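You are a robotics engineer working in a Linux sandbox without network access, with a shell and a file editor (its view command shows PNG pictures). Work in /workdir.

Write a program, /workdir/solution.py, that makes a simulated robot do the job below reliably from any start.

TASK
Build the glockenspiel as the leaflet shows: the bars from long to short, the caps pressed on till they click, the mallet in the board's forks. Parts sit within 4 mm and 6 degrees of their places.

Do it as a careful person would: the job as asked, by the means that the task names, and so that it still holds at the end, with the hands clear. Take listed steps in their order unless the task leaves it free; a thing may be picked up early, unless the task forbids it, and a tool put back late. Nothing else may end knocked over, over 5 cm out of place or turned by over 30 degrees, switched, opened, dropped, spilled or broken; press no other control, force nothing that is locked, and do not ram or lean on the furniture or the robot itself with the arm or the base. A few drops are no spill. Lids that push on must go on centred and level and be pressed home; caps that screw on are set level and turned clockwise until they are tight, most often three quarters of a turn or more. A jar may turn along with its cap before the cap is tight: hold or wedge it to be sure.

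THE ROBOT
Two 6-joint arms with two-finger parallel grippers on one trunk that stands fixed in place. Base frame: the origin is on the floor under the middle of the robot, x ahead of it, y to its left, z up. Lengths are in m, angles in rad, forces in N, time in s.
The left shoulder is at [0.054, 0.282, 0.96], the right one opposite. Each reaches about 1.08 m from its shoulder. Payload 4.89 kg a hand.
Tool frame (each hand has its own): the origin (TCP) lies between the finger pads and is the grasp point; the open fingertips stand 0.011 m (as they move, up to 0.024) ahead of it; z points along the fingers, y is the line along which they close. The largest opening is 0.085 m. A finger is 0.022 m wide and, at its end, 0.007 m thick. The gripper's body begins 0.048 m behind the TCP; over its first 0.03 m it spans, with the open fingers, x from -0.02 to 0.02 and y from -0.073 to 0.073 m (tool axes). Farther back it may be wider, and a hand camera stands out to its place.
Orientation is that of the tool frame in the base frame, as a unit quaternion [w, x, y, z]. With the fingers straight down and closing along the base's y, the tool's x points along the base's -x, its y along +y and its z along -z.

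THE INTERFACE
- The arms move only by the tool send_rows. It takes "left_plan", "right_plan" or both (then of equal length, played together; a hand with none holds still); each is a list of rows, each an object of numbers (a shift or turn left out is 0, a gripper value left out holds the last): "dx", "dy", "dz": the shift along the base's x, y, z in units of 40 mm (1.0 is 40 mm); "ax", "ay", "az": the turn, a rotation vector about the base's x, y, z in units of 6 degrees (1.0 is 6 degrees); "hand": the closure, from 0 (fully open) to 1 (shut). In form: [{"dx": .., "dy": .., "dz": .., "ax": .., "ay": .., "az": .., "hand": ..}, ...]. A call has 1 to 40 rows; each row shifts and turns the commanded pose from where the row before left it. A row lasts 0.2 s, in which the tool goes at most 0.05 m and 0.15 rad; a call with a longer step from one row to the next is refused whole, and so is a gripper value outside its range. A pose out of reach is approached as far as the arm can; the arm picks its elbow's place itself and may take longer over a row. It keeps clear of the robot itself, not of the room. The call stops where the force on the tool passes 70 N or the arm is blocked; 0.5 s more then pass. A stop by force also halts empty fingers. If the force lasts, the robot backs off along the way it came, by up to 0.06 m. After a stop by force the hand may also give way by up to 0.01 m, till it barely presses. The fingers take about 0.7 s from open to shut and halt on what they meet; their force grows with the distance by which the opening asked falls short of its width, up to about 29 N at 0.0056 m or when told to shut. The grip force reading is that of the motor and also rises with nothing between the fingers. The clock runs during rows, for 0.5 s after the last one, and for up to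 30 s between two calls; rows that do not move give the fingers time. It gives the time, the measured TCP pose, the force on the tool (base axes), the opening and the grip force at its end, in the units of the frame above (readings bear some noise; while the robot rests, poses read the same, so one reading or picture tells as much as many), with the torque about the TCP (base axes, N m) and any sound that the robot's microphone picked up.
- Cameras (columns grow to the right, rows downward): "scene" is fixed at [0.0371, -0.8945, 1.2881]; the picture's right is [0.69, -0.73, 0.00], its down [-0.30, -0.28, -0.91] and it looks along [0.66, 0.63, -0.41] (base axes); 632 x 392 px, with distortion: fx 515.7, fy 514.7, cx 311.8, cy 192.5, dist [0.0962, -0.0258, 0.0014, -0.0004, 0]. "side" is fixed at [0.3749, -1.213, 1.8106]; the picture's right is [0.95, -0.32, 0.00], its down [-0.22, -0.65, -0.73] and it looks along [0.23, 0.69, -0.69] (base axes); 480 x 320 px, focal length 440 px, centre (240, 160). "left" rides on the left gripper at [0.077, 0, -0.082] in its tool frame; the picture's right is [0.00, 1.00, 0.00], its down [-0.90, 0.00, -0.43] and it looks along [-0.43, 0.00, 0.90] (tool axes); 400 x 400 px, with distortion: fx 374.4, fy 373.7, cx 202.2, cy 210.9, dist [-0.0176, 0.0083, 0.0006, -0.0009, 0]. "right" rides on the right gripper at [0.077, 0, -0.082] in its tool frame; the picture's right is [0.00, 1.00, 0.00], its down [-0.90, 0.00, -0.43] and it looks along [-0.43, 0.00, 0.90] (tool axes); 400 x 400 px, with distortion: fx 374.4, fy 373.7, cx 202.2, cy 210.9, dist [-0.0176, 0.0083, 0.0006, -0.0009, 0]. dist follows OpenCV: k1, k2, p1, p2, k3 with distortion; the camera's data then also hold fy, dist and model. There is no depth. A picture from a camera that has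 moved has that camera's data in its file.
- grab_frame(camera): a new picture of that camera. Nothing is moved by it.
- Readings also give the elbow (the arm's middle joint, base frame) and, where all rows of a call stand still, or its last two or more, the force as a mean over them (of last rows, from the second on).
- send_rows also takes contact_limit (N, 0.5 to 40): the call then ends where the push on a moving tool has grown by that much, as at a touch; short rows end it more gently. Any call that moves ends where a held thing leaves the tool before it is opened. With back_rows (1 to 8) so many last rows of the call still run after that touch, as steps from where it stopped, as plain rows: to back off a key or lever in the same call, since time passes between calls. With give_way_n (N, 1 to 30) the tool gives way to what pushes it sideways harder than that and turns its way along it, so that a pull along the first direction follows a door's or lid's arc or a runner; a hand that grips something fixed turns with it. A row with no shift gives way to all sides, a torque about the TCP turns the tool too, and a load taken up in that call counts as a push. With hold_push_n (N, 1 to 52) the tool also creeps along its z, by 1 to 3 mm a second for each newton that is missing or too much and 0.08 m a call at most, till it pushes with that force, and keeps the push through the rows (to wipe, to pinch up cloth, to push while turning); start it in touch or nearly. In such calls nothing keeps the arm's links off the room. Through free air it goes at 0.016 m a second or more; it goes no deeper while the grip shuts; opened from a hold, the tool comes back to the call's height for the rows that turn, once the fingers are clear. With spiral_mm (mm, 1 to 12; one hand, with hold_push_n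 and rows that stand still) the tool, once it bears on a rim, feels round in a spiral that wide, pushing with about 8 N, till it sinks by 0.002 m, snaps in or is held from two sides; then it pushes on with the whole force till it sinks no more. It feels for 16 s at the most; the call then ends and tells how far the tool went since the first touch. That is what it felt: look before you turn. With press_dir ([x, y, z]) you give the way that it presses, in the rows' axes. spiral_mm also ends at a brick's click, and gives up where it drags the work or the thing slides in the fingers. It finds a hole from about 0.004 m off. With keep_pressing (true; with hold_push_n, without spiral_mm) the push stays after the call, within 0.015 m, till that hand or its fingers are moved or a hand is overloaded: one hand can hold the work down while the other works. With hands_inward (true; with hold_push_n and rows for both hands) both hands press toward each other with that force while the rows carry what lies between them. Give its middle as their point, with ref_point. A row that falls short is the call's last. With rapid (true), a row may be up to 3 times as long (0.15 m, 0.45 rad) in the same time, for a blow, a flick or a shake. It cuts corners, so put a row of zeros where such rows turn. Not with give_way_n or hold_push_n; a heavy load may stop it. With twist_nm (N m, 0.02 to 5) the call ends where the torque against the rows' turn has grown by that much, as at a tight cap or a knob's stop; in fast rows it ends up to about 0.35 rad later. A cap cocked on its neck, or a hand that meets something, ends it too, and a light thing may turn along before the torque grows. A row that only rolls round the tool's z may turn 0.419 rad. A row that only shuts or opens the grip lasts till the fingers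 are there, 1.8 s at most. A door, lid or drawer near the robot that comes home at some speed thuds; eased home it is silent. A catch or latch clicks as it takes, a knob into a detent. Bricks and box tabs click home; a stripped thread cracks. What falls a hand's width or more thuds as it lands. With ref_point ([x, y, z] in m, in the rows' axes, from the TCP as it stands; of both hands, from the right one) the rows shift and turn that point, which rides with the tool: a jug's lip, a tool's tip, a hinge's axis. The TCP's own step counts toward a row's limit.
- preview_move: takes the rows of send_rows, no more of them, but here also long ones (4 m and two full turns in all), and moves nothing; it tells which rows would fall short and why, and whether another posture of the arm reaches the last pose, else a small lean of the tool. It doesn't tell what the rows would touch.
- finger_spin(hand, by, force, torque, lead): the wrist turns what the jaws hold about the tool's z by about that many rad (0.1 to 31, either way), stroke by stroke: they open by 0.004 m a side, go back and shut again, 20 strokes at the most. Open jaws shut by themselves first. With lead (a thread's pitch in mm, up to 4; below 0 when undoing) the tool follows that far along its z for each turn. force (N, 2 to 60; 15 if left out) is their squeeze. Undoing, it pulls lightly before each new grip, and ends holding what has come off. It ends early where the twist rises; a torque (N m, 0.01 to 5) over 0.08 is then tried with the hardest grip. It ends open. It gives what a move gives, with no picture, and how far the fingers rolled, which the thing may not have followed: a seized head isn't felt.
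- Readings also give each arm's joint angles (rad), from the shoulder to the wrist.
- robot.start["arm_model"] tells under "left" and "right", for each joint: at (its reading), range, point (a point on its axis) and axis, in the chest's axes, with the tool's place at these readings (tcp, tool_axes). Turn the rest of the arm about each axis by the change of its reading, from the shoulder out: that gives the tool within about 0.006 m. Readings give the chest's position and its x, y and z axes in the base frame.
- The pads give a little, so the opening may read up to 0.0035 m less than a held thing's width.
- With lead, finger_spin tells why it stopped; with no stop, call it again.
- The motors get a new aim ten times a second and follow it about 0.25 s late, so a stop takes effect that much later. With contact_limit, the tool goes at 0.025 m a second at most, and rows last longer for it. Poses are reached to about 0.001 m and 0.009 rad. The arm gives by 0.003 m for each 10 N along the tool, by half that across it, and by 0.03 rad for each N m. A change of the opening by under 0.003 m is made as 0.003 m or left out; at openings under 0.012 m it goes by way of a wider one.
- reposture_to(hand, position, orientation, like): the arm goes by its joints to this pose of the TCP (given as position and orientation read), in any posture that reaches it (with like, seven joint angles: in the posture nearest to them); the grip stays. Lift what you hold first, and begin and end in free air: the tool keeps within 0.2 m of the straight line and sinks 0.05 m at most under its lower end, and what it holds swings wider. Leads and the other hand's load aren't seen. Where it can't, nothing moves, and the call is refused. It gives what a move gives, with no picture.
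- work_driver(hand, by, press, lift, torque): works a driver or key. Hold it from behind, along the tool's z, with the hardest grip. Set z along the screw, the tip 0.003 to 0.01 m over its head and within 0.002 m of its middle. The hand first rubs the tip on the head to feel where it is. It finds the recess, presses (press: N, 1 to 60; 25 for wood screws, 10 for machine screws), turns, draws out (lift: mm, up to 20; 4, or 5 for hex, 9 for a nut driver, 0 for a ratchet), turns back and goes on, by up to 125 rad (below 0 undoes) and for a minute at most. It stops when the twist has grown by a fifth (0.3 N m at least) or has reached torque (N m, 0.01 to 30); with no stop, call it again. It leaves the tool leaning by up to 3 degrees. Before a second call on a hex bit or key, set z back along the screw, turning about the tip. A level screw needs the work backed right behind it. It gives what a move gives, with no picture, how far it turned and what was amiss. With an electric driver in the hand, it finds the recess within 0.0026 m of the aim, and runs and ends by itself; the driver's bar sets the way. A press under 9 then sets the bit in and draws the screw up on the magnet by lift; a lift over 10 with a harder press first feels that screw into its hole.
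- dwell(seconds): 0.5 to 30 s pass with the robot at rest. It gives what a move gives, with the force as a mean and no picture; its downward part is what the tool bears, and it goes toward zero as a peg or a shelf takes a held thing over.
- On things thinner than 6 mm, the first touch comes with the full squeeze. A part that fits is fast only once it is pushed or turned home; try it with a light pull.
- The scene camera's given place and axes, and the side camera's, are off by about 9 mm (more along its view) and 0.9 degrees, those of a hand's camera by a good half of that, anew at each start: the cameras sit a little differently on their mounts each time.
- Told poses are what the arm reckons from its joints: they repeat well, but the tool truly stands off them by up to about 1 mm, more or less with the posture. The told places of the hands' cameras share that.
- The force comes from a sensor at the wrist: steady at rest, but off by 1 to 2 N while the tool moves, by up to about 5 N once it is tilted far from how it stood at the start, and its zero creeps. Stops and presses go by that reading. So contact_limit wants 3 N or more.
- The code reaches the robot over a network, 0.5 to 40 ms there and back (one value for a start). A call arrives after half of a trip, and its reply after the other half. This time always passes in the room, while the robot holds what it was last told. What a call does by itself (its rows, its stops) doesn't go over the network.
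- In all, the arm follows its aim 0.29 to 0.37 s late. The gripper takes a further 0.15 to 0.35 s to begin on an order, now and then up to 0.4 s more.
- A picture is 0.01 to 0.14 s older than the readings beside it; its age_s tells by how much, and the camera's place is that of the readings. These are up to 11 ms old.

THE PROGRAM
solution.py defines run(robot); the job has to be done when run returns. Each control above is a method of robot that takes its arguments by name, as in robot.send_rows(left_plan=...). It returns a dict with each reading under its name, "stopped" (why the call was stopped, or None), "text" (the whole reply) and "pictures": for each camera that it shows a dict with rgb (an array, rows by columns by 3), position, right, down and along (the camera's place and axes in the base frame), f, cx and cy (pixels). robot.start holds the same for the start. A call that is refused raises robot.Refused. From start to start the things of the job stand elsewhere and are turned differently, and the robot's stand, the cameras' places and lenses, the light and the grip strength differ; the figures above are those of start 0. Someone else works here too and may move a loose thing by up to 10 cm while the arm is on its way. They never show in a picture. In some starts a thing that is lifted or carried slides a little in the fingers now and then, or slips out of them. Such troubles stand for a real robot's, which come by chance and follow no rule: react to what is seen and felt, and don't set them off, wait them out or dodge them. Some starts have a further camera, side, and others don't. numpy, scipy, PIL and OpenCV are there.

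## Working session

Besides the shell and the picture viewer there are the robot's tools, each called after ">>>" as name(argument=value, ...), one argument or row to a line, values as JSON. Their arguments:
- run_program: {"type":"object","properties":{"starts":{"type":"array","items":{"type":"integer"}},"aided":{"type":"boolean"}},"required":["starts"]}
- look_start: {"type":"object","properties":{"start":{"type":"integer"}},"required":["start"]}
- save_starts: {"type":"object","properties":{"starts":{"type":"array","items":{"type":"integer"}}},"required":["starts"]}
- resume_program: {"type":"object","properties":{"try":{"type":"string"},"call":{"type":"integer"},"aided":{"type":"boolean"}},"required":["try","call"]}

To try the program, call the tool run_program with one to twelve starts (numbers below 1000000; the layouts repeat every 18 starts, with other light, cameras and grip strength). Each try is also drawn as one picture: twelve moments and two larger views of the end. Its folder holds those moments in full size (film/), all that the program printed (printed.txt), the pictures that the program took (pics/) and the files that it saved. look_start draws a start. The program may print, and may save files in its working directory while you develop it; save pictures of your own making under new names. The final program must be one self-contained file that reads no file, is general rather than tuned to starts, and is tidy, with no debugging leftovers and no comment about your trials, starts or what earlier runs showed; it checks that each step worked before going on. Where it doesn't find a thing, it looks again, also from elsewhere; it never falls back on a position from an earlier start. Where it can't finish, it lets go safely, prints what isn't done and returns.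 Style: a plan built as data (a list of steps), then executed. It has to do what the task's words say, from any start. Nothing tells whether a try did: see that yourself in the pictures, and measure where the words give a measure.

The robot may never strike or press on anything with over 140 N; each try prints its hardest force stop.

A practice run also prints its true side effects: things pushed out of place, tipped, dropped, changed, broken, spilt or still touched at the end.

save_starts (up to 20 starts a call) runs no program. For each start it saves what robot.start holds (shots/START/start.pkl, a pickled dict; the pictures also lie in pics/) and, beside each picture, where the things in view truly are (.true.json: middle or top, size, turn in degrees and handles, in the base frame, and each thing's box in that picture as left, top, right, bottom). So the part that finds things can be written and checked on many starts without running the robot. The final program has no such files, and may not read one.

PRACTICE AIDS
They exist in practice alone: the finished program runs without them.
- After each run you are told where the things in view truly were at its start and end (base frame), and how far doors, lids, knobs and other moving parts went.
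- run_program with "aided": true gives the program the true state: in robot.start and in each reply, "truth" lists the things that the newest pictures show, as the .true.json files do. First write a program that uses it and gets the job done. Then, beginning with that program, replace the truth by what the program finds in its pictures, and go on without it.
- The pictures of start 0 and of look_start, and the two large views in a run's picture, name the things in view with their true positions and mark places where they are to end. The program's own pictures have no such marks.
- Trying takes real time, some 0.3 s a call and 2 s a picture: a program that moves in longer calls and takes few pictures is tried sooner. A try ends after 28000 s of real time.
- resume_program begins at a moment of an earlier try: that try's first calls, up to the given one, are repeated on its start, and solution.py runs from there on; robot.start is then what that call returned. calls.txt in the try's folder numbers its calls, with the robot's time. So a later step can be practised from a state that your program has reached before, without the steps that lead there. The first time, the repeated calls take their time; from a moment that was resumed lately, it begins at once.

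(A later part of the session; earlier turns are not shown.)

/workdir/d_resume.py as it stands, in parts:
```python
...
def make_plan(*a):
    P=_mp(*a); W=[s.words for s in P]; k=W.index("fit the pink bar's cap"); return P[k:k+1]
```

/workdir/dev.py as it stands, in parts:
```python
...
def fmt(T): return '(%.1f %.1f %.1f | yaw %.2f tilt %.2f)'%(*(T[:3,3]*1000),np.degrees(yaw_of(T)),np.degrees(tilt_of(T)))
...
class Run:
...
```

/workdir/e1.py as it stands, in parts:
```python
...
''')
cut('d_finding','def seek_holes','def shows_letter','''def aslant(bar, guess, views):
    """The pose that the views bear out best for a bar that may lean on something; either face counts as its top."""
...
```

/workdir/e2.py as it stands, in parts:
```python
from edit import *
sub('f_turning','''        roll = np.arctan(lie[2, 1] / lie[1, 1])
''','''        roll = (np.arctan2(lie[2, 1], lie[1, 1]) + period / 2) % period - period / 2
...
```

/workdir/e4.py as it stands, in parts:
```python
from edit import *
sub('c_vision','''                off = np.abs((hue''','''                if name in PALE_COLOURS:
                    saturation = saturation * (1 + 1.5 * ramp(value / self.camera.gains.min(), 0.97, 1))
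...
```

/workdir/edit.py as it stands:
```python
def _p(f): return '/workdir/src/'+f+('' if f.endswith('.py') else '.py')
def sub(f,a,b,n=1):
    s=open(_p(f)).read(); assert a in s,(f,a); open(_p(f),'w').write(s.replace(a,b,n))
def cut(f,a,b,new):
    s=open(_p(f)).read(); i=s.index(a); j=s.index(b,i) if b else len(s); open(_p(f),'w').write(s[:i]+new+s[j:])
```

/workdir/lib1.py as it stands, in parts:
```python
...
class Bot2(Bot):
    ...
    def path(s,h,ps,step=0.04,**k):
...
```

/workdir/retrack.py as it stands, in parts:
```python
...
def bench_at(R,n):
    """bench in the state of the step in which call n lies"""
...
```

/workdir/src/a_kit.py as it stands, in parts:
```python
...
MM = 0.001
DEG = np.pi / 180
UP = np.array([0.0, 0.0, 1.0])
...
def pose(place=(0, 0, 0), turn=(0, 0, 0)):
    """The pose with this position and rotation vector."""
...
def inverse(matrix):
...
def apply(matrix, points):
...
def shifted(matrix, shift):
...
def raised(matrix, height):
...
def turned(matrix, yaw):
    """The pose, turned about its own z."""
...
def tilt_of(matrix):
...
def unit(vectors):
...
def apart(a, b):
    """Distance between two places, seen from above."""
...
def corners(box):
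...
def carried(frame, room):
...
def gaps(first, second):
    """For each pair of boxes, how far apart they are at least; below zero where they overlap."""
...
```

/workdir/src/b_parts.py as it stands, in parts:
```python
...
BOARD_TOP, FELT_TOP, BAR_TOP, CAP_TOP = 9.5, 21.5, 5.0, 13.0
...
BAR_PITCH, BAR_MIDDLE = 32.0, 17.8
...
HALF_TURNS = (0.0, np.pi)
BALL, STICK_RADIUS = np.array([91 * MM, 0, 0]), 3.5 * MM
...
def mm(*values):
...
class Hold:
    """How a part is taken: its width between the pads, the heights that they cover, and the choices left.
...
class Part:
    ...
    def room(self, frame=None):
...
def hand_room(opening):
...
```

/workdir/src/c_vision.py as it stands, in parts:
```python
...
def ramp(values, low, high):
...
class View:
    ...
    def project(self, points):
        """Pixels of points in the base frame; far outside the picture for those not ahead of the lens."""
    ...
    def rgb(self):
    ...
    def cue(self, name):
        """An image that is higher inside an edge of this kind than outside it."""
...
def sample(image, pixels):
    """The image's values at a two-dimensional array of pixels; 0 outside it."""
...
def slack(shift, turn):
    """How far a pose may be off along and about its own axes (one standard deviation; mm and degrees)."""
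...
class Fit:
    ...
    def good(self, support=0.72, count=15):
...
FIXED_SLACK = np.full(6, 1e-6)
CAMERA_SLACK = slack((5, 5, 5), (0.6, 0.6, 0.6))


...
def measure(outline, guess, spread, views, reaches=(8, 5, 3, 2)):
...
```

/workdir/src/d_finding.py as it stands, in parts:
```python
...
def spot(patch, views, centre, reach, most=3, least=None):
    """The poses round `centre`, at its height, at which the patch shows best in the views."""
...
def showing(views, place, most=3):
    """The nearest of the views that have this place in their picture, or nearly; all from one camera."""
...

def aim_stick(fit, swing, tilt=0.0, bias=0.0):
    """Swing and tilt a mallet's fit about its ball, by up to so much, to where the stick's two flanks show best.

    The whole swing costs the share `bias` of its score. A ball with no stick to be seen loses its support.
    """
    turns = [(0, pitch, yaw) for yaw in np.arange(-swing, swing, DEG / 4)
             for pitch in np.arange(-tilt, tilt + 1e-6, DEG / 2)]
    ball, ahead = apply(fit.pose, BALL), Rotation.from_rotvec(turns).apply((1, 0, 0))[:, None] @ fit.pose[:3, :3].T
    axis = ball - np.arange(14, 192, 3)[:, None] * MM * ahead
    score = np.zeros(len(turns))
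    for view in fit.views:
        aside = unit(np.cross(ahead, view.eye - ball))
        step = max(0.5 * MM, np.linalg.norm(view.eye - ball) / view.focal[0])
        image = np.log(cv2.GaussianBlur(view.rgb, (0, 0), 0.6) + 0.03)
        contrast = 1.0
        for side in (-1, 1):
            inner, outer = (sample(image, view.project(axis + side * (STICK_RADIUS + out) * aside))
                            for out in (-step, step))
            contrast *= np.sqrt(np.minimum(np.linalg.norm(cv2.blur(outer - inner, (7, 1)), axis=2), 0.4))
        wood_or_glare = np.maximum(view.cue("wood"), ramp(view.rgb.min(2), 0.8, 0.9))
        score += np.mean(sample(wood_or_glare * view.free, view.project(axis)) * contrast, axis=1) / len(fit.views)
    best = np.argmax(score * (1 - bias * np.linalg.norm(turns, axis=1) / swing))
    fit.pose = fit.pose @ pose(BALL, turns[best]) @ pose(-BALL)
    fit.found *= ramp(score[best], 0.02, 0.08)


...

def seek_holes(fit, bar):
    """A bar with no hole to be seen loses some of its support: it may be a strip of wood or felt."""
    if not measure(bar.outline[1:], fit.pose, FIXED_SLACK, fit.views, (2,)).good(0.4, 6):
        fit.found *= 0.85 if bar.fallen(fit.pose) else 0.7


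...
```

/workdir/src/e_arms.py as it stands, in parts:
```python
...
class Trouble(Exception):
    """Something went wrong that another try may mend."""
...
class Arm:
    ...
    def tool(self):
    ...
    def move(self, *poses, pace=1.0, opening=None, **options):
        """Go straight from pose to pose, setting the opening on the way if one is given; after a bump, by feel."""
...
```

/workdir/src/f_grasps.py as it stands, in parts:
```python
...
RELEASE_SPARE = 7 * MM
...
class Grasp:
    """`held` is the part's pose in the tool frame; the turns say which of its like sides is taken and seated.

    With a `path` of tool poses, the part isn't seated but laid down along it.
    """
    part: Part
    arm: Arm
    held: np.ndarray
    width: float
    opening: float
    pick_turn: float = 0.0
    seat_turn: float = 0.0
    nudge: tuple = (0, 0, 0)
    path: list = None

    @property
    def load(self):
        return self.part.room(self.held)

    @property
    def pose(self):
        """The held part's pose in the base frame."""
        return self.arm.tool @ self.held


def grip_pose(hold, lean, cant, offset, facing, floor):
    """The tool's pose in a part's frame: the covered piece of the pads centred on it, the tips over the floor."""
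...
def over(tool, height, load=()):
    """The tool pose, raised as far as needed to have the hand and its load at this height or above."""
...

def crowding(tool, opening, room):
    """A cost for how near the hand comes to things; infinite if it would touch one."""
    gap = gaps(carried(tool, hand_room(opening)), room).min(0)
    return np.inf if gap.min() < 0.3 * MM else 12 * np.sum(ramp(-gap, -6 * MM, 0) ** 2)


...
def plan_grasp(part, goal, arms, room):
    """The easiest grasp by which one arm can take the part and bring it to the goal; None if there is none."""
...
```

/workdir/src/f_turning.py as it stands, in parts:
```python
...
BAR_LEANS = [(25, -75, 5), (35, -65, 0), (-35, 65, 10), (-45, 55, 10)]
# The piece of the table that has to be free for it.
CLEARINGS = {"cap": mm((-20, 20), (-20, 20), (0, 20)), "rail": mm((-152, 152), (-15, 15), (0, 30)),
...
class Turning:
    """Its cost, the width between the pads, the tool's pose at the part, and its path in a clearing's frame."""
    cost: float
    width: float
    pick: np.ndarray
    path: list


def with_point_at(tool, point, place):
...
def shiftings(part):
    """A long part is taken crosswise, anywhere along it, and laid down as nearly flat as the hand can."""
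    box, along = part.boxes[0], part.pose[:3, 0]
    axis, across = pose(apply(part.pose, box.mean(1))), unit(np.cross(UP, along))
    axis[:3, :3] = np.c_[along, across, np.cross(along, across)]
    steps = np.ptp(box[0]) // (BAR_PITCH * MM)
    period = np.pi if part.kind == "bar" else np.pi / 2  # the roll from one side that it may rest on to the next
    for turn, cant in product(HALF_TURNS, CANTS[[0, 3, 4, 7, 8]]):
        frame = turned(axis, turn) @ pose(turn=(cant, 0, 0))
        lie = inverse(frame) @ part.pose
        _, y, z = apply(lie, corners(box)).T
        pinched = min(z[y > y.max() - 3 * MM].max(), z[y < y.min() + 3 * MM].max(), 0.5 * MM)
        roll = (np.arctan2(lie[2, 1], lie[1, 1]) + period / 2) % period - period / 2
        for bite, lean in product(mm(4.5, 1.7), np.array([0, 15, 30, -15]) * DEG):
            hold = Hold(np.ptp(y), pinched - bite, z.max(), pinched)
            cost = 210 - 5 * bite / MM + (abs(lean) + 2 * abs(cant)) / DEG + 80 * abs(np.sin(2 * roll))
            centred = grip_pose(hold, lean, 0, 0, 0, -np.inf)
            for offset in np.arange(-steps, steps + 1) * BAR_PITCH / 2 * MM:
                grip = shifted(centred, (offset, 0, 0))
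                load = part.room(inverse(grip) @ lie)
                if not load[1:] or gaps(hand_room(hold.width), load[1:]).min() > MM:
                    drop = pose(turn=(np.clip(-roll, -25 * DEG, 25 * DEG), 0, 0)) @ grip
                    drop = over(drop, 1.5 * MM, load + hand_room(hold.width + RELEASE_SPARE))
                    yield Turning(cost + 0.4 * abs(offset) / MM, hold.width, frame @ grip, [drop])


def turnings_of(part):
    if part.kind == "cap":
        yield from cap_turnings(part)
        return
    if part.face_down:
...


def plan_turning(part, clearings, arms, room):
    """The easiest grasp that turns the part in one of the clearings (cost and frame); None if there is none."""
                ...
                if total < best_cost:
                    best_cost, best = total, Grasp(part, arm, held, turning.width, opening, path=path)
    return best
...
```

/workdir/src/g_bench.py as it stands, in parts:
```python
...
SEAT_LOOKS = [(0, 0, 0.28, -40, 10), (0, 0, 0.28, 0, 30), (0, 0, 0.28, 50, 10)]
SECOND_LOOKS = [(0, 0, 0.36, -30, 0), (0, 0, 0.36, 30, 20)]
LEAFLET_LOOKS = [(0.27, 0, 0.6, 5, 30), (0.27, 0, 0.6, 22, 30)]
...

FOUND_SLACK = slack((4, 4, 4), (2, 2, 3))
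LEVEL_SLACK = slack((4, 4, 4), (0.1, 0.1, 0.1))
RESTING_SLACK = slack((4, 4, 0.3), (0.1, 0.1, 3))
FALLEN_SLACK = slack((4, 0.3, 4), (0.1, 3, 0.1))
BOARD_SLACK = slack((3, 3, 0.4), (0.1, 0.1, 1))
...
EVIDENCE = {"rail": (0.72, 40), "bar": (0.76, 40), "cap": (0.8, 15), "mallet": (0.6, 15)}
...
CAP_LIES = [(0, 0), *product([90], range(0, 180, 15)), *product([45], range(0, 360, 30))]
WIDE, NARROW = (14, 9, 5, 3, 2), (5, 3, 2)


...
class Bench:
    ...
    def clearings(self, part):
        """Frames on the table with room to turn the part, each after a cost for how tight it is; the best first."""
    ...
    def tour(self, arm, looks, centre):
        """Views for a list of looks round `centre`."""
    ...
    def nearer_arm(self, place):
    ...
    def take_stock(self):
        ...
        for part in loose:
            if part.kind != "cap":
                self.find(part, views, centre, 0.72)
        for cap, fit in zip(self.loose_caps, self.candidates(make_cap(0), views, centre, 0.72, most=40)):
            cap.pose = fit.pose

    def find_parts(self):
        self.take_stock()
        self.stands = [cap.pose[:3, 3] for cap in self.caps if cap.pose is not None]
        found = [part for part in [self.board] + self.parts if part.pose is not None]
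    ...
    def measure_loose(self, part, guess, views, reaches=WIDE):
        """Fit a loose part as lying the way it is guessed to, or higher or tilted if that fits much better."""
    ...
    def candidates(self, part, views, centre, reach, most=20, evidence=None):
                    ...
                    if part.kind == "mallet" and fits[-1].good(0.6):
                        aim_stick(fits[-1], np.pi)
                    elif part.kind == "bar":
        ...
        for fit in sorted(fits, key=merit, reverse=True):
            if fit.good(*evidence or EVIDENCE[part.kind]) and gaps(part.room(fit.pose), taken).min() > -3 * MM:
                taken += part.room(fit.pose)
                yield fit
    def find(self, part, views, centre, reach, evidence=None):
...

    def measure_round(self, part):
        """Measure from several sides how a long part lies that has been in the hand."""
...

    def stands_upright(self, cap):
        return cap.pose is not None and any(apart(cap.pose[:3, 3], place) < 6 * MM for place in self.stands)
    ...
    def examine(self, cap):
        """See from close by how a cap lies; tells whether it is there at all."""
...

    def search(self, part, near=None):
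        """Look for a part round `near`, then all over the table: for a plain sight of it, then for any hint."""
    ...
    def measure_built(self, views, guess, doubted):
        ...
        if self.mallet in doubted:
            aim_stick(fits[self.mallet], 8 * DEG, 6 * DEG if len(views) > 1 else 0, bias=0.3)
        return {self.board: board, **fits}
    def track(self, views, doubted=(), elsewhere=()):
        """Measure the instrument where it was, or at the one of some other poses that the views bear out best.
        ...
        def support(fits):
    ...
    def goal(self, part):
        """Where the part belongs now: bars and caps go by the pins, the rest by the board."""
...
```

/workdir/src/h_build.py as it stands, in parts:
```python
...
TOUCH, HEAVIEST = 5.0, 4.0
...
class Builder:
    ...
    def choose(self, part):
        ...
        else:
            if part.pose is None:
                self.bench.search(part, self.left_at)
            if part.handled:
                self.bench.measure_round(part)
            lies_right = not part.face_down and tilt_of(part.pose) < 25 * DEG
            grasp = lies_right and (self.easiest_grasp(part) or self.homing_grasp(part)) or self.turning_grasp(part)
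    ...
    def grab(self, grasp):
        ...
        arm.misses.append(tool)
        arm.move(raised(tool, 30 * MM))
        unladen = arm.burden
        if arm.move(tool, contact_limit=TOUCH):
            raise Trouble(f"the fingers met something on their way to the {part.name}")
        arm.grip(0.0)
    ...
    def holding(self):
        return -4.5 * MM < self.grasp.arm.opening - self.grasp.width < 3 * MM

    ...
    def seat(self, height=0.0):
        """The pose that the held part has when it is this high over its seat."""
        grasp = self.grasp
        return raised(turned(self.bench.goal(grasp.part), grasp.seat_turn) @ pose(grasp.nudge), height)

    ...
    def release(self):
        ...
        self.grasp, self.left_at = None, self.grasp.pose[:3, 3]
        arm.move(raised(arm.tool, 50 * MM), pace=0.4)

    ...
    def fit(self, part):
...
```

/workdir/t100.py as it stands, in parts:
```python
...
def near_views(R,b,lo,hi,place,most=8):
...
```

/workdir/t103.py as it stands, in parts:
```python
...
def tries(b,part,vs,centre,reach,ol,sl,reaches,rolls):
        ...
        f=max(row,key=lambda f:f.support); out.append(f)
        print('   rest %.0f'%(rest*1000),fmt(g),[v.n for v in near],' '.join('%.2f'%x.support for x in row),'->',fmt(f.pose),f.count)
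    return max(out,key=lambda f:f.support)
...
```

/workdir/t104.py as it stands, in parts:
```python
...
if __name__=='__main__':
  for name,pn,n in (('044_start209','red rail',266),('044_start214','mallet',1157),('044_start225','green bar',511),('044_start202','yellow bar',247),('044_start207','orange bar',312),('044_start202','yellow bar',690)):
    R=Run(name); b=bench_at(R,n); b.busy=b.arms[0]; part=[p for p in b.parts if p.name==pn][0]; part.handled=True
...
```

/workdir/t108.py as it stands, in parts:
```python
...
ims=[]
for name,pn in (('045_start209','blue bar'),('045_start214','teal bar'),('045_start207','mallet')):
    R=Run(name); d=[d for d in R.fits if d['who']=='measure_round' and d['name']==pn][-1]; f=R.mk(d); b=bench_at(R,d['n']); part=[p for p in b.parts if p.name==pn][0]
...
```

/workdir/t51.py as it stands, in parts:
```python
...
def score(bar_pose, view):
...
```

```bash
cd /workdir && cat > e3.py <<'E'
from edit import *
cut('d_finding','def aim_stick','def seek_holes','''def stick_scores(views, ball, directions):
    """How well the views show a wooden stick with two flanks that leads to the ball in each of the directions."""
    axis = ball - np.arange(14, 192, 3)[:, None] * MM * directions[:, None]
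    scores = []
    for view in views:
        aside = unit(np.cross(directions, view.eye - ball))[:, None]
        step = max(0.5 * MM, np.linalg.norm(view.eye - ball) / view.focal[0])
        image = np.log(cv2.GaussianBlur(view.rgb, (0, 0), 0.6) + 0.03)
        contrast = 1.0
        for side in (-1, 1):
            inner, outer = (sample(image, view.project(axis + side * (STICK_RADIUS + out) * aside))
                            for out in (-step, step))
            contrast *= np.sqrt(np.minimum(np.linalg.norm(cv2.blur(outer - inner, (7, 1)), axis=2), 0.4))
        wood_or_glare = np.maximum(view.cue("wood"), ramp(view.rgb.min(2), 0.8, 0.9))
        scores.append(np.mean(sample(wood_or_glare * view.free, view.project(axis)) * contrast, axis=1))
    return np.mean(scores, axis=0)


def aim_stick(fit, swing, tilt=0.0, bias=0.0):
    """Swing and, given several views, tilt a mallet's fit about its ball, by up to so much, to where the stick shows.

    The whole swing costs the share `bias` of its score. A ball with no stick to be seen loses its support.
    """
    best, tilt = np.zeros(2), tilt * (len(fit.views) > 1)
    for step, yaw, pitch in ((DEG / 2, swing, tilt), (DEG / 8, DEG / 2, min(tilt, 2 * DEG))):
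        angles = best + list(product(np.arange(-yaw, yaw + 1e-6, step), np.arange(-pitch, pitch + 1e-6, 4 * step)))
        directions = Rotation.from_euler("ZY", angles).apply((1, 0, 0)) @ fit.pose[:3, :3].T
        scores = stick_scores(fit.views, apply(fit.pose, BALL), directions)
        best = angles[np.argmax(scores * (1 - bias * np.linalg.norm(angles, axis=1) / swing))]
    fit.pose = fit.pose @ pose(BALL, Rotation.from_euler("ZY", best).as_rotvec()) @ pose(-BALL)
    fit.found *= ramp(scores.max(), 0.02, 0.08)


def aslant(bar, guess, views):
    """The pose that the views bear out best for a bar that may lean on something; either face counts as its top.

    A slight roll counts only if it is plain, since the shiny sides may feign one.
    """
    fits = [measure(bar.side_outline, guess @ pose(turn=(roll, 0, 0)), slack((10, 10, 15), (20, 15, 6)), views,
                    (24, *WIDE)) for roll in np.array([-60, 0, 60]) * DEG]
    rolled = max(fits, key=lambda fit: fit.support).pose
    if rolled[2, 2] < 0:
        rolled = rolled @ pose(BAR_TOP * MM * UP, (np.pi, 0, 0))
    roll = np.arctan2(rolled[2, 1], rolled[2, 2])
    if abs(roll) > 25 * DEG:
        return rolled
    flat, rolled = (measure(bar.outline, rolled @ pose(turn=(back, 0, 0)), FOUND_SLACK, views) for back in (-roll, 0))
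    return rolled.pose if rolled.support > flat.support + 0.05 else flat.pose


''')
sub('g_bench','FOUND_SLACK = slack((4, 4, 4), (2, 2, 3))\n','')
sub('g_bench','WIDE, NARROW = (14, 9, 5, 3, 2), (5, 3, 2)\n','')
sub('c_vision','''CAMERA_SLACK = slack((5, 5, 5), (0.6, 0.6, 0.6))
''','''FOUND_SLACK = slack((4, 4, 4), (2, 2, 3))
CAMERA_SLACK = slack((5, 5, 5), (0.6, 0.6, 0.6))
WIDE, NARROW = (14, 9, 5, 3, 2), (5, 3, 2)  # how far, in pixels, edges are sought in each round of a fit
''')
sub('g_bench','aim_stick(fits[self.mallet], 8 * DEG, 6 * DEG if len(views) > 1 else 0, bias=0.3)','aim_stick(fits[self.mallet], 8 * DEG, 6 * DEG, bias=0.3)')
sub('g_bench','aim_stick(fits[-1], np.pi)','aim_stick(fits[-1], np.pi, 24 * DEG * part.handled)')
sub('g_bench','SECOND_LOOKS = [(0, 0, 0.36, -30, 0), (0, 0, 0.36, 30, 20)]','ROUND_LOOKS = [(0, 0, 0.34, -40, 5), (0, 0, 0.34, 0, 28), (0, 0, 0.34, 50, 5)]')
cut('g_bench','    def measure_round','    def stands_upright','''    def look_round(self, part):
        """Find a long part anew in views from several sides of where it seems to be; tells whether it is there."""
        place = part.pose[:3, 3]
        return self.find(part, self.tour(self.nearer_arm(place), ROUND_LOOKS, place), place, 0.25)

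''')
cut('g_bench','        if part.kind == "cap":\n            while self.find(part, [view], place, 0.25, evidence):','    def search','''        if part.kind != "cap":
            return self.find(part, [view], place, 0.25, evidence) and self.look_round(part)
        while self.find(part, [view], place, 0.25, evidence):
            if self.examine(part):
                return True
        return False

''')
sub('h_build','''            if part.pose is None:
                self.bench.search(part, self.left_at)
            if part.handled:
                self.bench.measure_round(part)
''','''            if part.pose is None or part.handled and not self.bench.look_round(part):
                self.bench.search(part, self.left_at)
''')
# shiftings
cut('f_turning','    steps = np.ptp(box[0])','def turnings_of','''    steps, least_bite = np.ptp(box[0]) // (BAR_PITCH * MM), box[2, 1] - part.hold.shallowest
    period = 2 * np.pi if part.kind == "bar" else np.pi / 2  # the roll from one side that it may rest on to the next
    for turn, cant in product(HALF_TURNS, np.arange(-48, 49, 6) * DEG):
        frame = turned(axis, turn) @ pose(turn=(cant, 0, 0))
        lie = inverse(frame) @ part.pose
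        _, y, z = apply(lie, corners(box)).T
        pinched = min(z[y > y.max() - 3 * MM].max(), z[y < y.min() + 3 * MM].max())
        roll = (np.arctan2(lie[2, 1], lie[1, 1]) + period / 2) % period - period / 2
        for (bite, more), lean in product(SHIFT_BITES, np.array([0, 15, 30, -15]) * DEG):
            hold = Hold(np.ptp(y), pinched - least_bite - bite * MM, z.max(), pinched)
            cost = 200 + more + (abs(lean) + abs(cant)) / DEG + 100 * abs(np.sin(2 * roll))
            grip = grip_pose(hold, lean, 0, 0, 0, -np.inf)
            rest = pose(turn=(np.clip(-roll, -45 * DEG, 45 * DEG), 0, 0))
            drop = over(rest @ grip, 1.5 * MM, part.room(inverse(grip) @ lie) + hand_room(hold.width + RELEASE_SPARE))
            for offset in np.arange(-steps, steps + 1) * mm(BAR_PITCH / 2, 0, 0)[:, None].T.reshape(1, 3)[0][:, None]:
                pass


''')
cut('f_turning','            for offset in np.arange(-steps','def turnings_of','''            for offset in np.arange(-steps, steps + 1) * BAR_PITCH / 2 * MM:
                pick = frame @ shifted(grip, (offset, 0, 0))
                if not others or gaps(carried(pick, hand_room(hold.width)), others).min() > MM:
                    yield Turning(cost + 0.4 * abs(offset) / MM, hold.width, pick, [shifted(drop, (offset, 0, 0))],
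                                  may_turn=True)


''')
sub('f_turning','box, along = part.boxes[0], part.pose[:3, 0]','box, others, along = part.boxes[0], part.room()[1:], part.pose[:3, 0]')
sub('f_turning','''# The piece of the table that has''','''SHIFT_BITES = [(5, 0), (2.2, 15), (0.5, 40)]  # how much deeper than needed the pads reach (mm), and the cost
# The piece of the table that has''')
sub('f_turning','''    pick: np.ndarray
    path: list
''','''    pick: np.ndarray
    path: list
    may_turn: bool = False
''')
sub('f_turning','''                    best_cost, best = total, Grasp(part, arm, held, turning.width, opening, path=path)''','''                    best_cost = total
                    best = Grasp(part, arm, held, turning.width, opening, path=path, may_turn=turning.may_turn)''')
sub('f_grasps','''    With a `path` of tool poses, the part isn't seated but laid down along it.
''','''    With a `path` of tool poses, the part isn't seated but laid down along it. `may_turn` says that it does
    no harm if the part turns between the pads.
''')
sub('f_grasps','''    path: list = None

''','''    path: list = None
    may_turn: bool = False

''')
sub('f_grasps','''def crowding(''','''def withdrawn(tool, distance):
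    """The tool pose, moved as nearly upward as it can be with the pads keeping to their planes."""
    return shifted(tool, distance * unit(UP - tool[2, 1] * tool[:3, 1]))


def crowding(''')
sub('h_build','''        arm.move(raised(tool, 30 * MM))
        unladen''','''        arm.move(withdrawn(tool, 30 * MM))
        unladen''')
sub('h_build','arm.move(raised(arm.tool, 50 * MM), pace=0.4)','arm.move(withdrawn(arm.tool, 50 * MM), pace=0.4)')
sub('h_build','''        return -4.5 * MM < self.grasp.arm.opening - self.grasp.width < 3 * MM''','''        grasp = self.grasp
        return (2 * MM if grasp.may_turn else grasp.width - 4.5 * MM) < grasp.arm.opening < grasp.width + 3 * MM''')
E
python3 e3.py && awk 'length>120' src/*.py; sed -n '/^def shiftings/,/^def turnings_of/p' src/f_turning.py
cat > t109.py <<'E'
from t104 import *
for name,pn,n,lo in (('045_start209','blue bar',586,580),('045_start214','teal bar',666,660),('045_start207','mallet',804,798),('045_start207','mallet',890,884),('045_start225','yellow bar',373,367),('045_start225','yellow bar',397,391),('045_start211','blue bar',420,414),('045_start211','blue bar',460,454),('045_start202','pink bar',671,665),('045_start211','pink bar',585,579),('045_start213','green bar',381,375),('045_start213','green bar',434,428),('044_start225','green bar',511,470),('044_start202','yellow bar',247,211)):
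    R=Run(name); b=bench_at(R,n); b.busy=b.arms[0]; part=[p for p in b.parts if p.name==pn][0]; part.handled=True
    T=[t for _,k,r in R.rec[:n] for t in r.get('truth') or [] if t['name'].replace('felted ','')==pn][-1]; place=np.array(T['centre'])
    vs=near_views(R,b,lo,n,place,12); part.pose=None
    t=time.process_time(); ok=b.find(part,vs,place,0.25); print(name,pn,len(vs),T['centre'],T['yaw'],T['tilt'],'->',ok and fmt(part.pose),'%.1fs'%(time.process_time()-t))
    if ok and not(tilt_of(part.pose)<25*DEG and plan_grasp(part,b.goal(part),b.arms,b.room(without=part))):
        g=plan_turning(part,b.clearings(part),b.arms,b.room(without=part)); P=g and part.pose@inverse(g.held)
        print('      shift',g and ('cant %.0f lean %.0f w %.1f/%.1f'%(np.degrees(np.arcsin(P[2,1])),np.degrees(np.arcsin(P[2,0])),g.width*1000,g.opening*1000),fmt(g.path[0]@g.held)),'%.1fs'%(time.process_time()-t))
E
python3 t109.py
```

```text
def shiftings(part):
    """A long part is taken crosswise, anywhere along it, and laid down as nearly flat as the hand can."""
    box, others, along = part.boxes[0], part.room()[1:], part.pose[:3, 0]
    axis, across = pose(apply(part.pose, box.mean(1))), unit(np.cross(UP, along))
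    axis[:3, :3] = np.c_[along, across, np.cross(along, across)]
    steps, least_bite = np.ptp(box[0]) // (BAR_PITCH * MM), box[2, 1] - part.hold.shallowest
    period = 2 * np.pi if part.kind == "bar" else np.pi / 2  # the roll from one side that it may rest on to the next
    for turn, cant in product(HALF_TURNS, np.arange(-48, 49, 6) * DEG):
        frame = turned(axis, turn) @ pose(turn=(cant, 0, 0))
        lie = inverse(frame) @ part.pose
        _, y, z = apply(lie, corners(box)).T
        pinched = min(z[y > y.max() - 3 * MM].max(), z[y < y.min() + 3 * MM].max())
        roll = (np.arctan2(lie[2, 1], lie[1, 1]) + period / 2) % period - period / 2
        for (bite, more), lean in product(SHIFT_BITES, np.array([0, 15, 30, -15]) * DEG):
            hold = Hold(np.ptp(y), pinched - least_bite - bite * MM, z.max(), pinched)
            cost = 200 + more + (abs(lean) + abs(cant)) / DEG + 100 * abs(np.sin(2 * roll))
            grip = grip_pose(hold, lean, 0, 0, 0, -np.inf)
            rest = pose(turn=(np.clip(-roll, -45 * DEG, 45 * DEG), 0, 0))
            drop = over(rest @ grip, 1.5 * MM, part.room(inverse(grip) @ lie) + hand_room(hold.width + RELEASE_SPARE))
            for offset in np.arange(-steps, steps + 1) * BAR_PITCH / 2 * MM:
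                pick = frame @ shifted(grip, (offset, 0, 0))
                if not others or gaps(carried(pick, hand_room(hold.width)), others).min() > MM:
                    yield Turning(cost + 0.4 * abs(offset) / MM, hold.width, pick, [shifted(drop, (offset, 0, 0))],
                                  may_turn=True)


def turnings_of(part):
045_start209 blue bar 3 [0.809, 0.041, 0.762] -87.0 43 -> (809.9 39.6 759.6 | yaw 3.69 tilt 46.90) 3.5s
      shift ('cant 42 lean -0 w 5.5/14.5', '(720.5 -266.3 729.3 | yaw 61.16 tilt 43.90)') 5.8s
045_start214 teal bar 4 [0.807, -0.009, 0.762] -92.0 45 -> (807.6 -7.4 759.5 | yaw -1.56 tilt 46.11) 0.9s
      shift ('cant -42 lean 1 w 5.8/14.8', '(816.6 120.2 729.3 | yaw -5.77 tilt 43.11)') 4.9s
045_start207 mallet 4 [0.742, -0.019, 0.755] -113.0 38 -> (742.6 -19.8 755.2 | yaw -113.09 tilt 15.49) 1.8s
045_start207 mallet 4 [0.742, -0.019, 0.755] -113.0 38 -> (742.7 -19.8 755.0 | yaw -113.07 tilt 15.49) 1.7s
045_start225 yellow bar 4 [0.771, -0.334, 0.722] 89.0 0 -> (771.3 -334.3 720.8 | yaw -0.82 tilt 0.09) 1.7s
045_start225 yellow bar 4 [0.77, -0.334, 0.722] 89.0 0 -> (770.1 -334.7 720.9 | yaw 178.96 tilt 0.74) 2.5s
045_start211 blue bar 4 [0.786, 0.261, 0.722] -87.0 0 -> (785.4 261.6 719.7 | yaw 2.44 tilt 0.48) 2.3s
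045_start211 blue bar 3 [0.787, 0.255, 0.722] -89.0 0 -> (786.5 254.7 719.6 | yaw 0.65 tilt 0.64) 1.9s
045_start202 pink bar 4 [0.792, 0.094, 0.722] -90.0 0 -> (792.5 92.6 717.4 | yaw 0.35 tilt 0.35) 2.0s
045_start211 pink bar 3 [0.73, 0.207, 0.747] -89.0 16 -> (730.3 206.6 744.8 | yaw -177.54 tilt 15.35) 1.9s
045_start213 green bar 4 [0.911, -0.029, 0.762] -106.0 38 -> False 2.2s
045_start213 green bar 4 [0.911, -0.031, 0.763] -57.0 90 -> False 2.5s
044_start225 green bar 10 [0.924, 0.117, 0.73] -138.0 7 -> (924.0 115.7 724.9 | yaw 132.47 tilt 5.34) 3.7s
      shift ('cant 0 lean -5 w 25.1/41.1', '(772.2 -296.8 738.6 | yaw -151.13 tilt 46.76)') 7.9s
044_start202 yellow bar 8 [0.753, 0.074, 0.728] 90.0 153 -> (752.7 71.6 722.4 | yaw 0.26 tilt 27.17) 4.7s
      shift ('cant 0 lean -0 w 24.5/40.5', '(811.5 -325.7 733.0 | yaw -5.93 tilt 0.00)') 7.9s
```

```bash
cd /workdir && python3 - <<'E'
from edit import *
sub('f_turning','np.arctan2(lie[2, 1], lie[1, 1])','np.arctan2(-lie[1, 2], lie[2, 2])')
E
cat > t110.py <<'E'
from t104 import *
import dev
for name,pn,n,lo in (('045_start213','green bar',381,375),('045_start213','green bar',434,428)):
    R=Run(name); b=bench_at(R,n); b.busy=b.arms[0]; part=[p for p in b.parts if p.name==pn][0]; part.handled=True
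    T=[t for _,k,r in R.rec[:n] for t in r.get('truth') or [] if t['name'].replace('felted ','')==pn][-1]; place=np.array(T['centre'])
    vs=near_views(R,b,lo,n,place,12); part.pose=None; print([v.n for v in vs])
    for rest in part.rests:
        for g in spot(part.patches[0],vs,np.r_[place[:2],b.table+rest],0.25,20):
            f=b.measure_loose(part,g,showing(vs,g[:3,3])); s=f.support; seek_holes(f,part)
            gp=gaps(part.room(f.pose),[o.room()[0] for o in [b.board]+b.parts if o is not part and o.pose is not None and o.kind!='cap']).min()
            if s>0.6: print(' rest %.0f'%(rest*1000),fmt(g),'->',fmt(f.pose),'%.2f %.2f n%d gap %.1f'%(s,f.support,f.count,gp*1000),[v.n for v in f.views])
E
python3 t110.py
```

```text
[381, 377, 379, 375]
 rest 12 (860.5 -141.0 730.7 | yaw 76.00 tilt 0.00) -> (851.5 -133.7 739.7 | yaw 77.38 tilt 38.15) 0.84 0.59 n233 gap -16.6 [381, 379, 377]
 rest 12 (926.5 -40.5 730.7 | yaw 164.00 tilt 0.00) -> (910.2 -28.0 759.7 | yaw 163.79 tilt 38.32) 1.00 1.00 n429 gap -3.1 [381, 377, 379]
 rest 12 (853.0 -175.5 730.7 | yaw 76.00 tilt 0.00) -> (843.4 -174.5 738.0 | yaw 78.09 tilt 38.89) 0.80 0.56 n149 gap -14.4 [381, 379, 377]
 rest 12 (961.0 -51.0 730.7 | yaw 164.00 tilt 0.00) -> (910.2 -28.0 759.7 | yaw 163.79 tilt 38.34) 1.00 1.00 n429 gap -3.1 [381, 377, 379]
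 rest 12 (868.0 -106.5 730.7 | yaw 80.00 tilt 0.00) -> (858.4 -104.2 737.5 | yaw 77.86 tilt 38.80) 0.84 0.59 n240 gap -14.0 [381, 379, 377]
 rest 0 (868.0 -136.5 718.7 | yaw 76.00 tilt 0.00) -> (850.6 -141.1 737.5 | yaw 78.09 tilt 38.86) 0.86 0.60 n232 gap -14.1 [381, 379, 377]
 rest 0 (860.5 -171.0 718.7 | yaw 76.00 tilt 0.00) -> (846.9 -154.8 740.5 | yaw 77.33 tilt 38.14) 0.84 0.59 n194 gap -17.3 [381, 379, 377]
 rest 0 (934.0 -48.0 718.7 | yaw 164.00 tilt 0.00) -> (910.2 -28.0 759.7 | yaw 163.79 tilt 38.35) 1.00 1.00 n429 gap -3.1 [381, 377, 379]
 rest 0 (875.5 -100.5 718.7 | yaw 80.00 tilt 0.00) -> (859.2 -101.1 737.3 | yaw 78.03 tilt 39.03) 0.84 0.59 n243 gap -14.0 [381, 379, 377]
 rest 31 (914.5 -28.5 749.7 | yaw 164.00 tilt 0.00) -> (914.3 -29.7 749.7 | yaw 163.92 tilt 0.00) 0.93 0.65 n46 gap -2.8 [381, 377, 379]
 rest 31 (880.0 -19.5 749.7 | yaw 164.00 tilt 0.00) -> (910.1 -28.0 759.8 | yaw 163.80 tilt 38.38) 1.00 1.00 n445 gap -3.1 [379, 381, 377]
 rest 31 (851.5 -124.5 749.7 | yaw 76.00 tilt 0.00) -> (854.4 -123.5 737.3 | yaw 78.04 tilt 38.91) 0.85 0.60 n252 gap -13.8 [381, 379, 377]
 rest 31 (859.0 -66.0 749.7 | yaw 88.00 tilt 0.00) -> (867.2 -71.2 741.0 | yaw 78.42 tilt 45.33) 0.62 0.53 n178 gap -14.4 [381, 379, 377]
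 rest 31 (845.5 -159.0 749.7 | yaw 80.00 tilt 0.00) -> (846.1 -154.5 745.1 | yaw 76.77 tilt 39.33) 0.66 0.46 n156 gap -18.1 [381, 379, 377]
 rest 42 (907.0 -30.0 760.7 | yaw 164.00 tilt 0.00) -> (910.2 -28.0 759.7 | yaw 163.79 tilt 38.35) 1.00 1.00 n429 gap -3.1 [381, 377, 379]
 rest 42 (872.5 -19.5 760.7 | yaw 164.00 tilt 0.00) -> (910.1 -27.9 759.8 | yaw 163.80 tilt 38.39) 1.00 1.00 n455 gap -3.0 [379, 381, 377]
 rest 42 (941.5 -39.0 760.7 | yaw 164.00 tilt 0.00) -> (914.0 -23.6 757.2 | yaw 166.65 tilt 41.44) 0.62 0.62 n267 gap -9.5 [381, 377, 379]
 rest 42 (848.5 -117.0 760.7 | yaw 80.00 tilt 0.00) -> (854.4 -123.6 737.3 | yaw 78.02 tilt 38.93) 0.86 0.61 n259 gap -13.8 [381, 379, 377]
 rest 42 (857.5 -76.5 760.7 | yaw 76.00 tilt 0.00) -> (863.5 -85.4 741.5 | yaw 79.29 tilt 46.47) 0.61 0.52 n208 gap -14.8 [381, 379, 377]
 rest 42 (842.5 -151.5 760.7 | yaw 80.00 tilt 0.00) -> (847.8 -149.8 741.1 | yaw 77.31 tilt 38.35) 0.83 0.58 n200 gap -18.0 [381, 379, 377]
[434, 430, 432, 428]
 rest 12 (866.5 -113.0 730.7 | yaw 80.00 tilt 0.00) -> (851.1 -120.6 756.2 | yaw 78.06 tilt 34.89) 0.75 0.52 n284 gap -3.0 [432, 430, 434]
 rest 12 (929.5 -12.5 730.7 | yaw 164.00 tilt 0.00) -> (910.2 -33.1 764.4 | yaw 164.41 tilt 87.64) 0.94 0.80 n397 gap -4.2 [434, 430, 432]
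 rest 12 (853.0 -182.0 730.7 | yaw 80.00 tilt 0.00) -> (847.0 -181.4 730.7 | yaw 78.06 tilt 0.00) 0.69 0.48 n46 gap -5.2 [432, 434, 428]
 rest 12 (964.0 -20.0 730.7 | yaw 164.00 tilt 0.00) -> (911.5 -28.4 764.6 | yaw 164.42 tilt 92.12) 0.94 0.94 n397 gap -4.1 [430, 434, 432]
 rest 12 (895.0 -2.0 730.7 | yaw 164.00 tilt 0.00) -> (911.5 -28.4 764.6 | yaw 164.42 tilt 92.08) 0.94 0.94 n397 gap -4.1 [434, 432, 430]
 rest 12 (875.5 -57.5 730.7 | yaw 80.00 tilt 0.00) -> (864.0 -60.5 755.7 | yaw 77.89 tilt 35.17) 0.69 0.48 n126 gap -9.2 [432, 430, 434]
 rest 0 (868.0 -152.0 718.7 | yaw 80.00 tilt 0.00) -> (847.4 -138.7 756.0 | yaw 78.19 tilt 35.17) 0.72 0.50 n161 gap -3.6 [432, 430, 434]
 rest 0 (875.5 -117.5 718.7 | yaw 80.00 tilt 0.00) -> (851.1 -120.8 756.2 | yaw 78.06 tilt 34.89) 0.75 0.53 n286 gap -3.0 [432, 430, 434]
 rest 0 (935.5 -8.0 718.7 | yaw 164.00 tilt 0.00) -> (910.2 -33.1 764.4 | yaw 164.42 tilt 87.71) 0.94 0.80 n397 gap -4.2 [434, 430, 432]
 rest 0 (862.0 -186.5 718.7 | yaw 80.00 tilt 0.00) -> (862.6 -178.1 718.7 | yaw 79.37 tilt 0.00) 0.77 0.54 n11 gap -2.7 [432, 434, 428]
 rest 0 (970.0 -15.5 718.7 | yaw 172.00 tilt 0.00) -> (910.2 -33.2 764.4 | yaw 164.42 tilt 87.81) 0.94 0.80 n396 gap -4.1 [430, 434, 432]
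 rest 31 (917.5 -24.5 749.7 | yaw 164.00 tilt 0.00) -> (914.0 -23.5 749.7 | yaw 164.46 tilt 0.00) 0.89 0.62 n68 gap -2.7 [434, 430, 432]
 rest 31 (854.5 -123.5 749.7 | yaw 80.00 tilt 0.00) -> (851.1 -120.8 756.2 | yaw 78.05 tilt 34.90) 0.76 0.53 n290 gap -3.0 [432, 430, 434]
 rest 31 (848.5 -158.0 749.7 | yaw 80.00 tilt 0.00) -> (841.9 -161.8 749.5 | yaw 77.89 tilt 0.01) 0.71 0.50 n177 gap -2.5 [432, 434, 428]
 rest 31 (952.0 -33.5 749.7 | yaw 164.00 tilt 0.00) -> (911.5 -28.4 764.6 | yaw 164.42 tilt 92.11) 0.94 0.94 n397 gap -4.1 [430, 434, 432]
 rest 31 (883.0 -14.0 749.7 | yaw 164.00 tilt 0.00) -> (908.2 -25.2 752.6 | yaw 166.27 tilt 24.83) 0.73 0.51 n171 gap -9.7 [432, 434, 430]
 rest 31 (863.5 -69.5 749.7 | yaw 84.00 tilt 0.00) -> (862.9 -65.6 749.1 | yaw 78.33 tilt 0.04) 0.63 0.44 n140 gap -3.0 [432, 430, 434]
 rest 31 (986.5 -42.5 749.7 | yaw 164.00 tilt 0.00) -> (949.6 -39.0 764.6 | yaw 164.28 tilt 92.20) 0.63 0.54 n257 gap -4.1 [430, 434, 432]
 rest 42 (910.0 -30.5 760.7 | yaw 164.00 tilt 0.00) -> (910.2 -33.2 764.4 | yaw 164.42 tilt 87.88) 0.94 0.80 n397 gap -4.1 [434, 430, 432]
 rest 42 (850.0 -122.0 760.7 | yaw 76.00 tilt 0.00) -> (851.0 -121.0 756.2 | yaw 78.04 tilt 34.87) 0.77 0.54 n291 gap -3.0 [432, 430, 434]
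 rest 42 (842.5 -156.5 760.7 | yaw 76.00 tilt 0.00) -> (852.6 -143.3 741.2 | yaw 78.15 tilt 30.34) 0.70 0.49 n165 gap -14.0 [432, 434, 428]
 rest 42 (944.5 -39.5 760.7 | yaw 164.00 tilt 0.00) -> (935.5 -35.0 764.5 | yaw 164.41 tilt 92.10) 0.70 0.59 n283 gap -4.0 [430, 434, 432]
 rest 42 (875.5 -21.5 760.7 | yaw 164.00 tilt 0.00) -> (908.0 -22.9 749.6 | yaw 165.01 tilt 25.52) 0.71 0.50 n167 gap -8.8 [432, 434, 430]
 rest 42 (827.5 -188.0 760.7 | yaw 68.00 tilt 0.00) -> (840.6 -200.6 740.2 | yaw 76.24 tilt 31.99) 0.61 0.43 n85 gap -15.8 [432, 428, 434]
```

```bash
cd /workdir && grep -h -B3 "TROUBLE.*met something" runs/04[0-5]*/log.txt runs/03[6-9]*/log.txt 2>/dev/null | grep "grab\|TROUBLE" | sed 's/{.*}//' | cut -c1-130 | tail -24; python3 - <<'E'
import pickle,glob,numpy as np
T=[]
for d in sorted(glob.glob('/workdir/runs/04[2-5]*')):
    try: S=pickle.load(open(d+'/states.pkl','rb'))
    except Exception: continue
    s=S.get('fit the red rail')
    if s: T.append([a[2] for a in s['arms']])
T=np.array(T)*1000-720; print(len(T),np.round(np.percentile(T,[0,5,25,50,75,95,100]),1),np.round(np.abs(T[:,0]-T[:,1]).max(),1))
E
```

```text
   #145 grab r n5  
   #146 grab r n2  
TROUBLE #146 the fingers met something on their way to the green rail
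   #754 grab r n1  t1256 [675.2 -89.  778.9] F [1.0, -0.3, -0.4] w22.8   
   #755 grab r n1  t1258 [674.8 -88.7 750.4] F [0.4, 0.1, 0.5] w23.2 the force on the tool changed   
TROUBLE #755 the fingers met something on their way to the mallet
   #131 grab r n1  t268 [ 809.9 -259.4  782.2] F [-1.3, 0.6, -0.1] w52.0   
   #132 grab r n1  t269 [ 810.2 -259.2  761.4] F [-0.4, 0.6, -0.4] w52.0 the force on the tool changed   
TROUBLE #132 the fingers met something on their way to the red rail
   #196 grab r n1  t424 [ 805.4 -261.2  782.7] F [-0.4, 0.2, 0.1] w52.0   
   #197 grab r n1  t426 [ 806.  -261.6  759.6] F [-1.2, 0.2, -0.2] w52.0 the force on the tool changed   
TROUBLE #197 the fingers met something on their way to the red rail
   #227 grab r n1  t497 [ 805.6 -262.8  782.4] F [-1.4, 1.3, 0.1] w52.0   
   #228 grab r n1  t499 [ 805.4 -261.7  756.1] F [-1.3, -0.3, -0.2] w52.0 the force on the tool changed   
TROUBLE #228 the fingers met something on their way to the red rail
   #783 grab r n1  t1294 [627.5  -2.5 780.2] F [0.1, -1.6, 0.1] w23.1   
   #784 grab r n1  t1296 [627.3  -3.2 751.1] F [0.0, -2.0, 1.5] w23.1 the force on the tool changed   
TROUBLE #784 the fingers met something on their way to the mallet
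   #615 grab r n1  t984 [ 785.  -233.1  785.2] F [0.2, 1.0, -0.1] w28.4   
   #616 grab r n1  t986 [ 785.5 -232.6  760.2] F [0.4, 1.6, -0.8] w28.4 the force on the tool changed   
TROUBLE #616 the fingers met something on their way to the pink bar's cap
   #684 grab l n1  t1228 [792.8  94.  774.4] F [0.3, -0.7, 0.8] w33.5   
   #685 grab l n1  t1231 [791.8  93.2 746. ] F [0.4, -0.5, 0.9] w33.5 the force on the tool changed   
TROUBLE #685 the fingers met something on their way to the pink bar
36 [-2.6 -1.8 -0.9 -0.6 -0.2  0.3  1. ] 2.1
```

```bash
cd /workdir && python3 - <<'E'
from edit import *
sub('h_build','''        if arm.move(tool, contact_limit=TOUCH):
            raise Trouble(f"the fingers met''','''        if arm.move(tool, contact_limit=TOUCH) and np.linalg.norm((arm.tool - tool)[:3, 3]) > 2.5 * MM:
            raise Trouble(f"the fingers met''')
sub('g_bench','''            if fit.good(*evidence or EVIDENCE[part.kind]) and gaps(part.room(fit.pose), taken).min() > -3 * MM:
''','''            overlap = 6 * MM if tilt_of(fit.pose) > 25 * DEG else 3 * MM  # an edge may be down between two bars
            if fit.good(*evidence or EVIDENCE[part.kind]) and gaps(part.room(fit.pose), taken).min() > -overlap:
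''')
sub('g_bench','''        return self.find(part, self.tour(self.nearer_arm(place), ROUND_LOOKS, place), place, 0.25)
''','''        views = self.tour(self.nearer_arm(place), ROUND_LOOKS, place)
        if apart(place, self.board.pose[:3, 3]) < 0.2:
            self.track(views)
        return self.find(part, views, place, 0.25)
''')
E
sed -i "s/    t=time.process_time(); ok=b.find(part,vs,place,0.25)/    b.busy=b.arms[vs[0].camera is b.arms[1].camera]; vs=[v for v in vs if v.camera is vs[0].camera][:3]; w=b.board.pose; tr=apart(place,w[:3,3])<0.2 and b.track(vs); print('   tracked',bool(tr),fd(difference(w,b.board.pose)))\n    t=time.process_time(); ok=b.find(part,vs,place,0.25)/" t109.py; python3 t109.py | cut -c1-150
```

```text
   tracked True (0.77 0.82 0.38 | -0.05 -0.01 -0.04)
045_start209 blue bar 3 [0.809, 0.041, 0.762] -87.0 43 -> (809.9 39.6 759.5 | yaw 3.69 tilt 47.12) 3.1s
      shift ('cant 42 lean -0 w 5.4/14.4', '(721.1 -267.0 730.1 | yaw 61.11 tilt 44.12)') 5.3s
   tracked True (0.24 0.16 -0.15 | -0.04 0.02 0.12)
045_start214 teal bar 3 [0.807, -0.009, 0.762] -92.0 45 -> (807.7 -7.4 759.5 | yaw -1.59 tilt 45.91) 0.7s
      shift ('cant -42 lean 1 w 5.9/14.9', '(816.8 119.9 729.3 | yaw -5.79 tilt 42.90)') 4.2s
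   tracked True (-0.65 0.21 0.83 | 0.04 0.06 -0.05)
045_start207 mallet 3 [0.742, -0.019, 0.755] -113.0 38 -> (742.6 -19.8 755.2 | yaw -113.10 tilt 15.49) 1.8s
   tracked True (-0.74 0.23 0.66 | 0.04 0.08 -0.06)
045_start207 mallet 3 [0.742, -0.019, 0.755] -113.0 38 -> (742.7 -19.8 755.0 | yaw -113.05 tilt 15.49) 1.6s
   tracked False (0.00 -0.00 0.00 | -0.00 -0.00 -0.00)
045_start225 yellow bar 3 [0.771, -0.334, 0.722] 89.0 0 -> (771.2 -334.3 720.8 | yaw 179.18 tilt 0.06) 1.9s
   tracked False (0.00 -0.00 0.00 | -0.00 -0.00 -0.00)
045_start225 yellow bar 3 [0.77, -0.334, 0.722] 89.0 0 -> (770.1 -334.7 720.9 | yaw 178.96 tilt 0.75) 1.7s
   tracked True (0.71 -0.29 -0.05 | -0.04 0.01 -0.05)
045_start211 blue bar 3 [0.786, 0.261, 0.722] -87.0 0 -> (785.4 261.6 719.7 | yaw 2.44 tilt 0.49) 1.8s
   tracked True (0.92 -0.28 -0.04 | -0.12 -0.02 -0.11)
045_start211 blue bar 3 [0.787, 0.255, 0.722] -89.0 0 -> (786.5 254.7 719.6 | yaw 0.65 tilt 0.64) 1.9s
   tracked True (-0.78 -0.02 -0.14 | 0.12 0.05 -0.00)
045_start202 pink bar 3 [0.792, 0.094, 0.722] -90.0 0 -> (792.5 92.6 717.4 | yaw 0.35 tilt 0.35) 2.1s
   tracked True (0.38 -0.36 0.05 | -0.06 0.07 -0.01)
045_start211 pink bar 3 [0.73, 0.207, 0.747] -89.0 16 -> (730.3 206.6 744.8 | yaw -177.54 tilt 15.35) 2.2s
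   tracked True (1.49 -0.69 -2.33 | -0.13 0.01 -0.03)
045_start213 green bar 3 [0.911, -0.029, 0.762] -106.0 38 -> (910.2 -27.8 760.0 | yaw 163.95 tilt 38.84) 2.5s
      shift ('cant -48 lean -10 w 6.4/15.4', '(714.5 44.0 728.6 | yaw -126.19 tilt 41.84)') 5.9s
   tracked True (-1.85 -0.40 0.35 | -0.06 -0.13 -0.12)
045_start213 green bar 3 [0.911, -0.031, 0.763] -57.0 90 -> (911.3 -28.7 764.4 | yaw 164.48 tilt 90.20) 2.4s
      shift ('cant 0 lean -15 w 5.1/21.1', '(834.9 -367.5 731.2 | yaw 144.02 tilt 45.20)') 4.6s
   tracked True (0.87 -0.64 0.23 | 0.01 -0.13 -0.07)
044_start225 green bar 3 [0.924, 0.117, 0.73] -138.0 7 -> (923.9 116.0 726.1 | yaw 132.53 tilt 4.81) 3.2s
      shift ('cant 0 lean -5 w 25.1/41.1', '(820.4 224.4 723.1 | yaw -121.09 tilt 0.00)') 7.7s
   tracked True (-0.96 0.30 -0.16 | 0.04 -0.01 0.16)
044_start202 yellow bar 3 [0.753, 0.074, 0.728] 90.0 153 -> (753.0 71.7 721.1 | yaw 0.31 tilt 26.58) 4.8s
      shift ('cant -0 lean -1 w 24.6/40.6', '(811.0 -326.6 731.2 | yaw -6.00 tilt 0.00)') 8.6s
```

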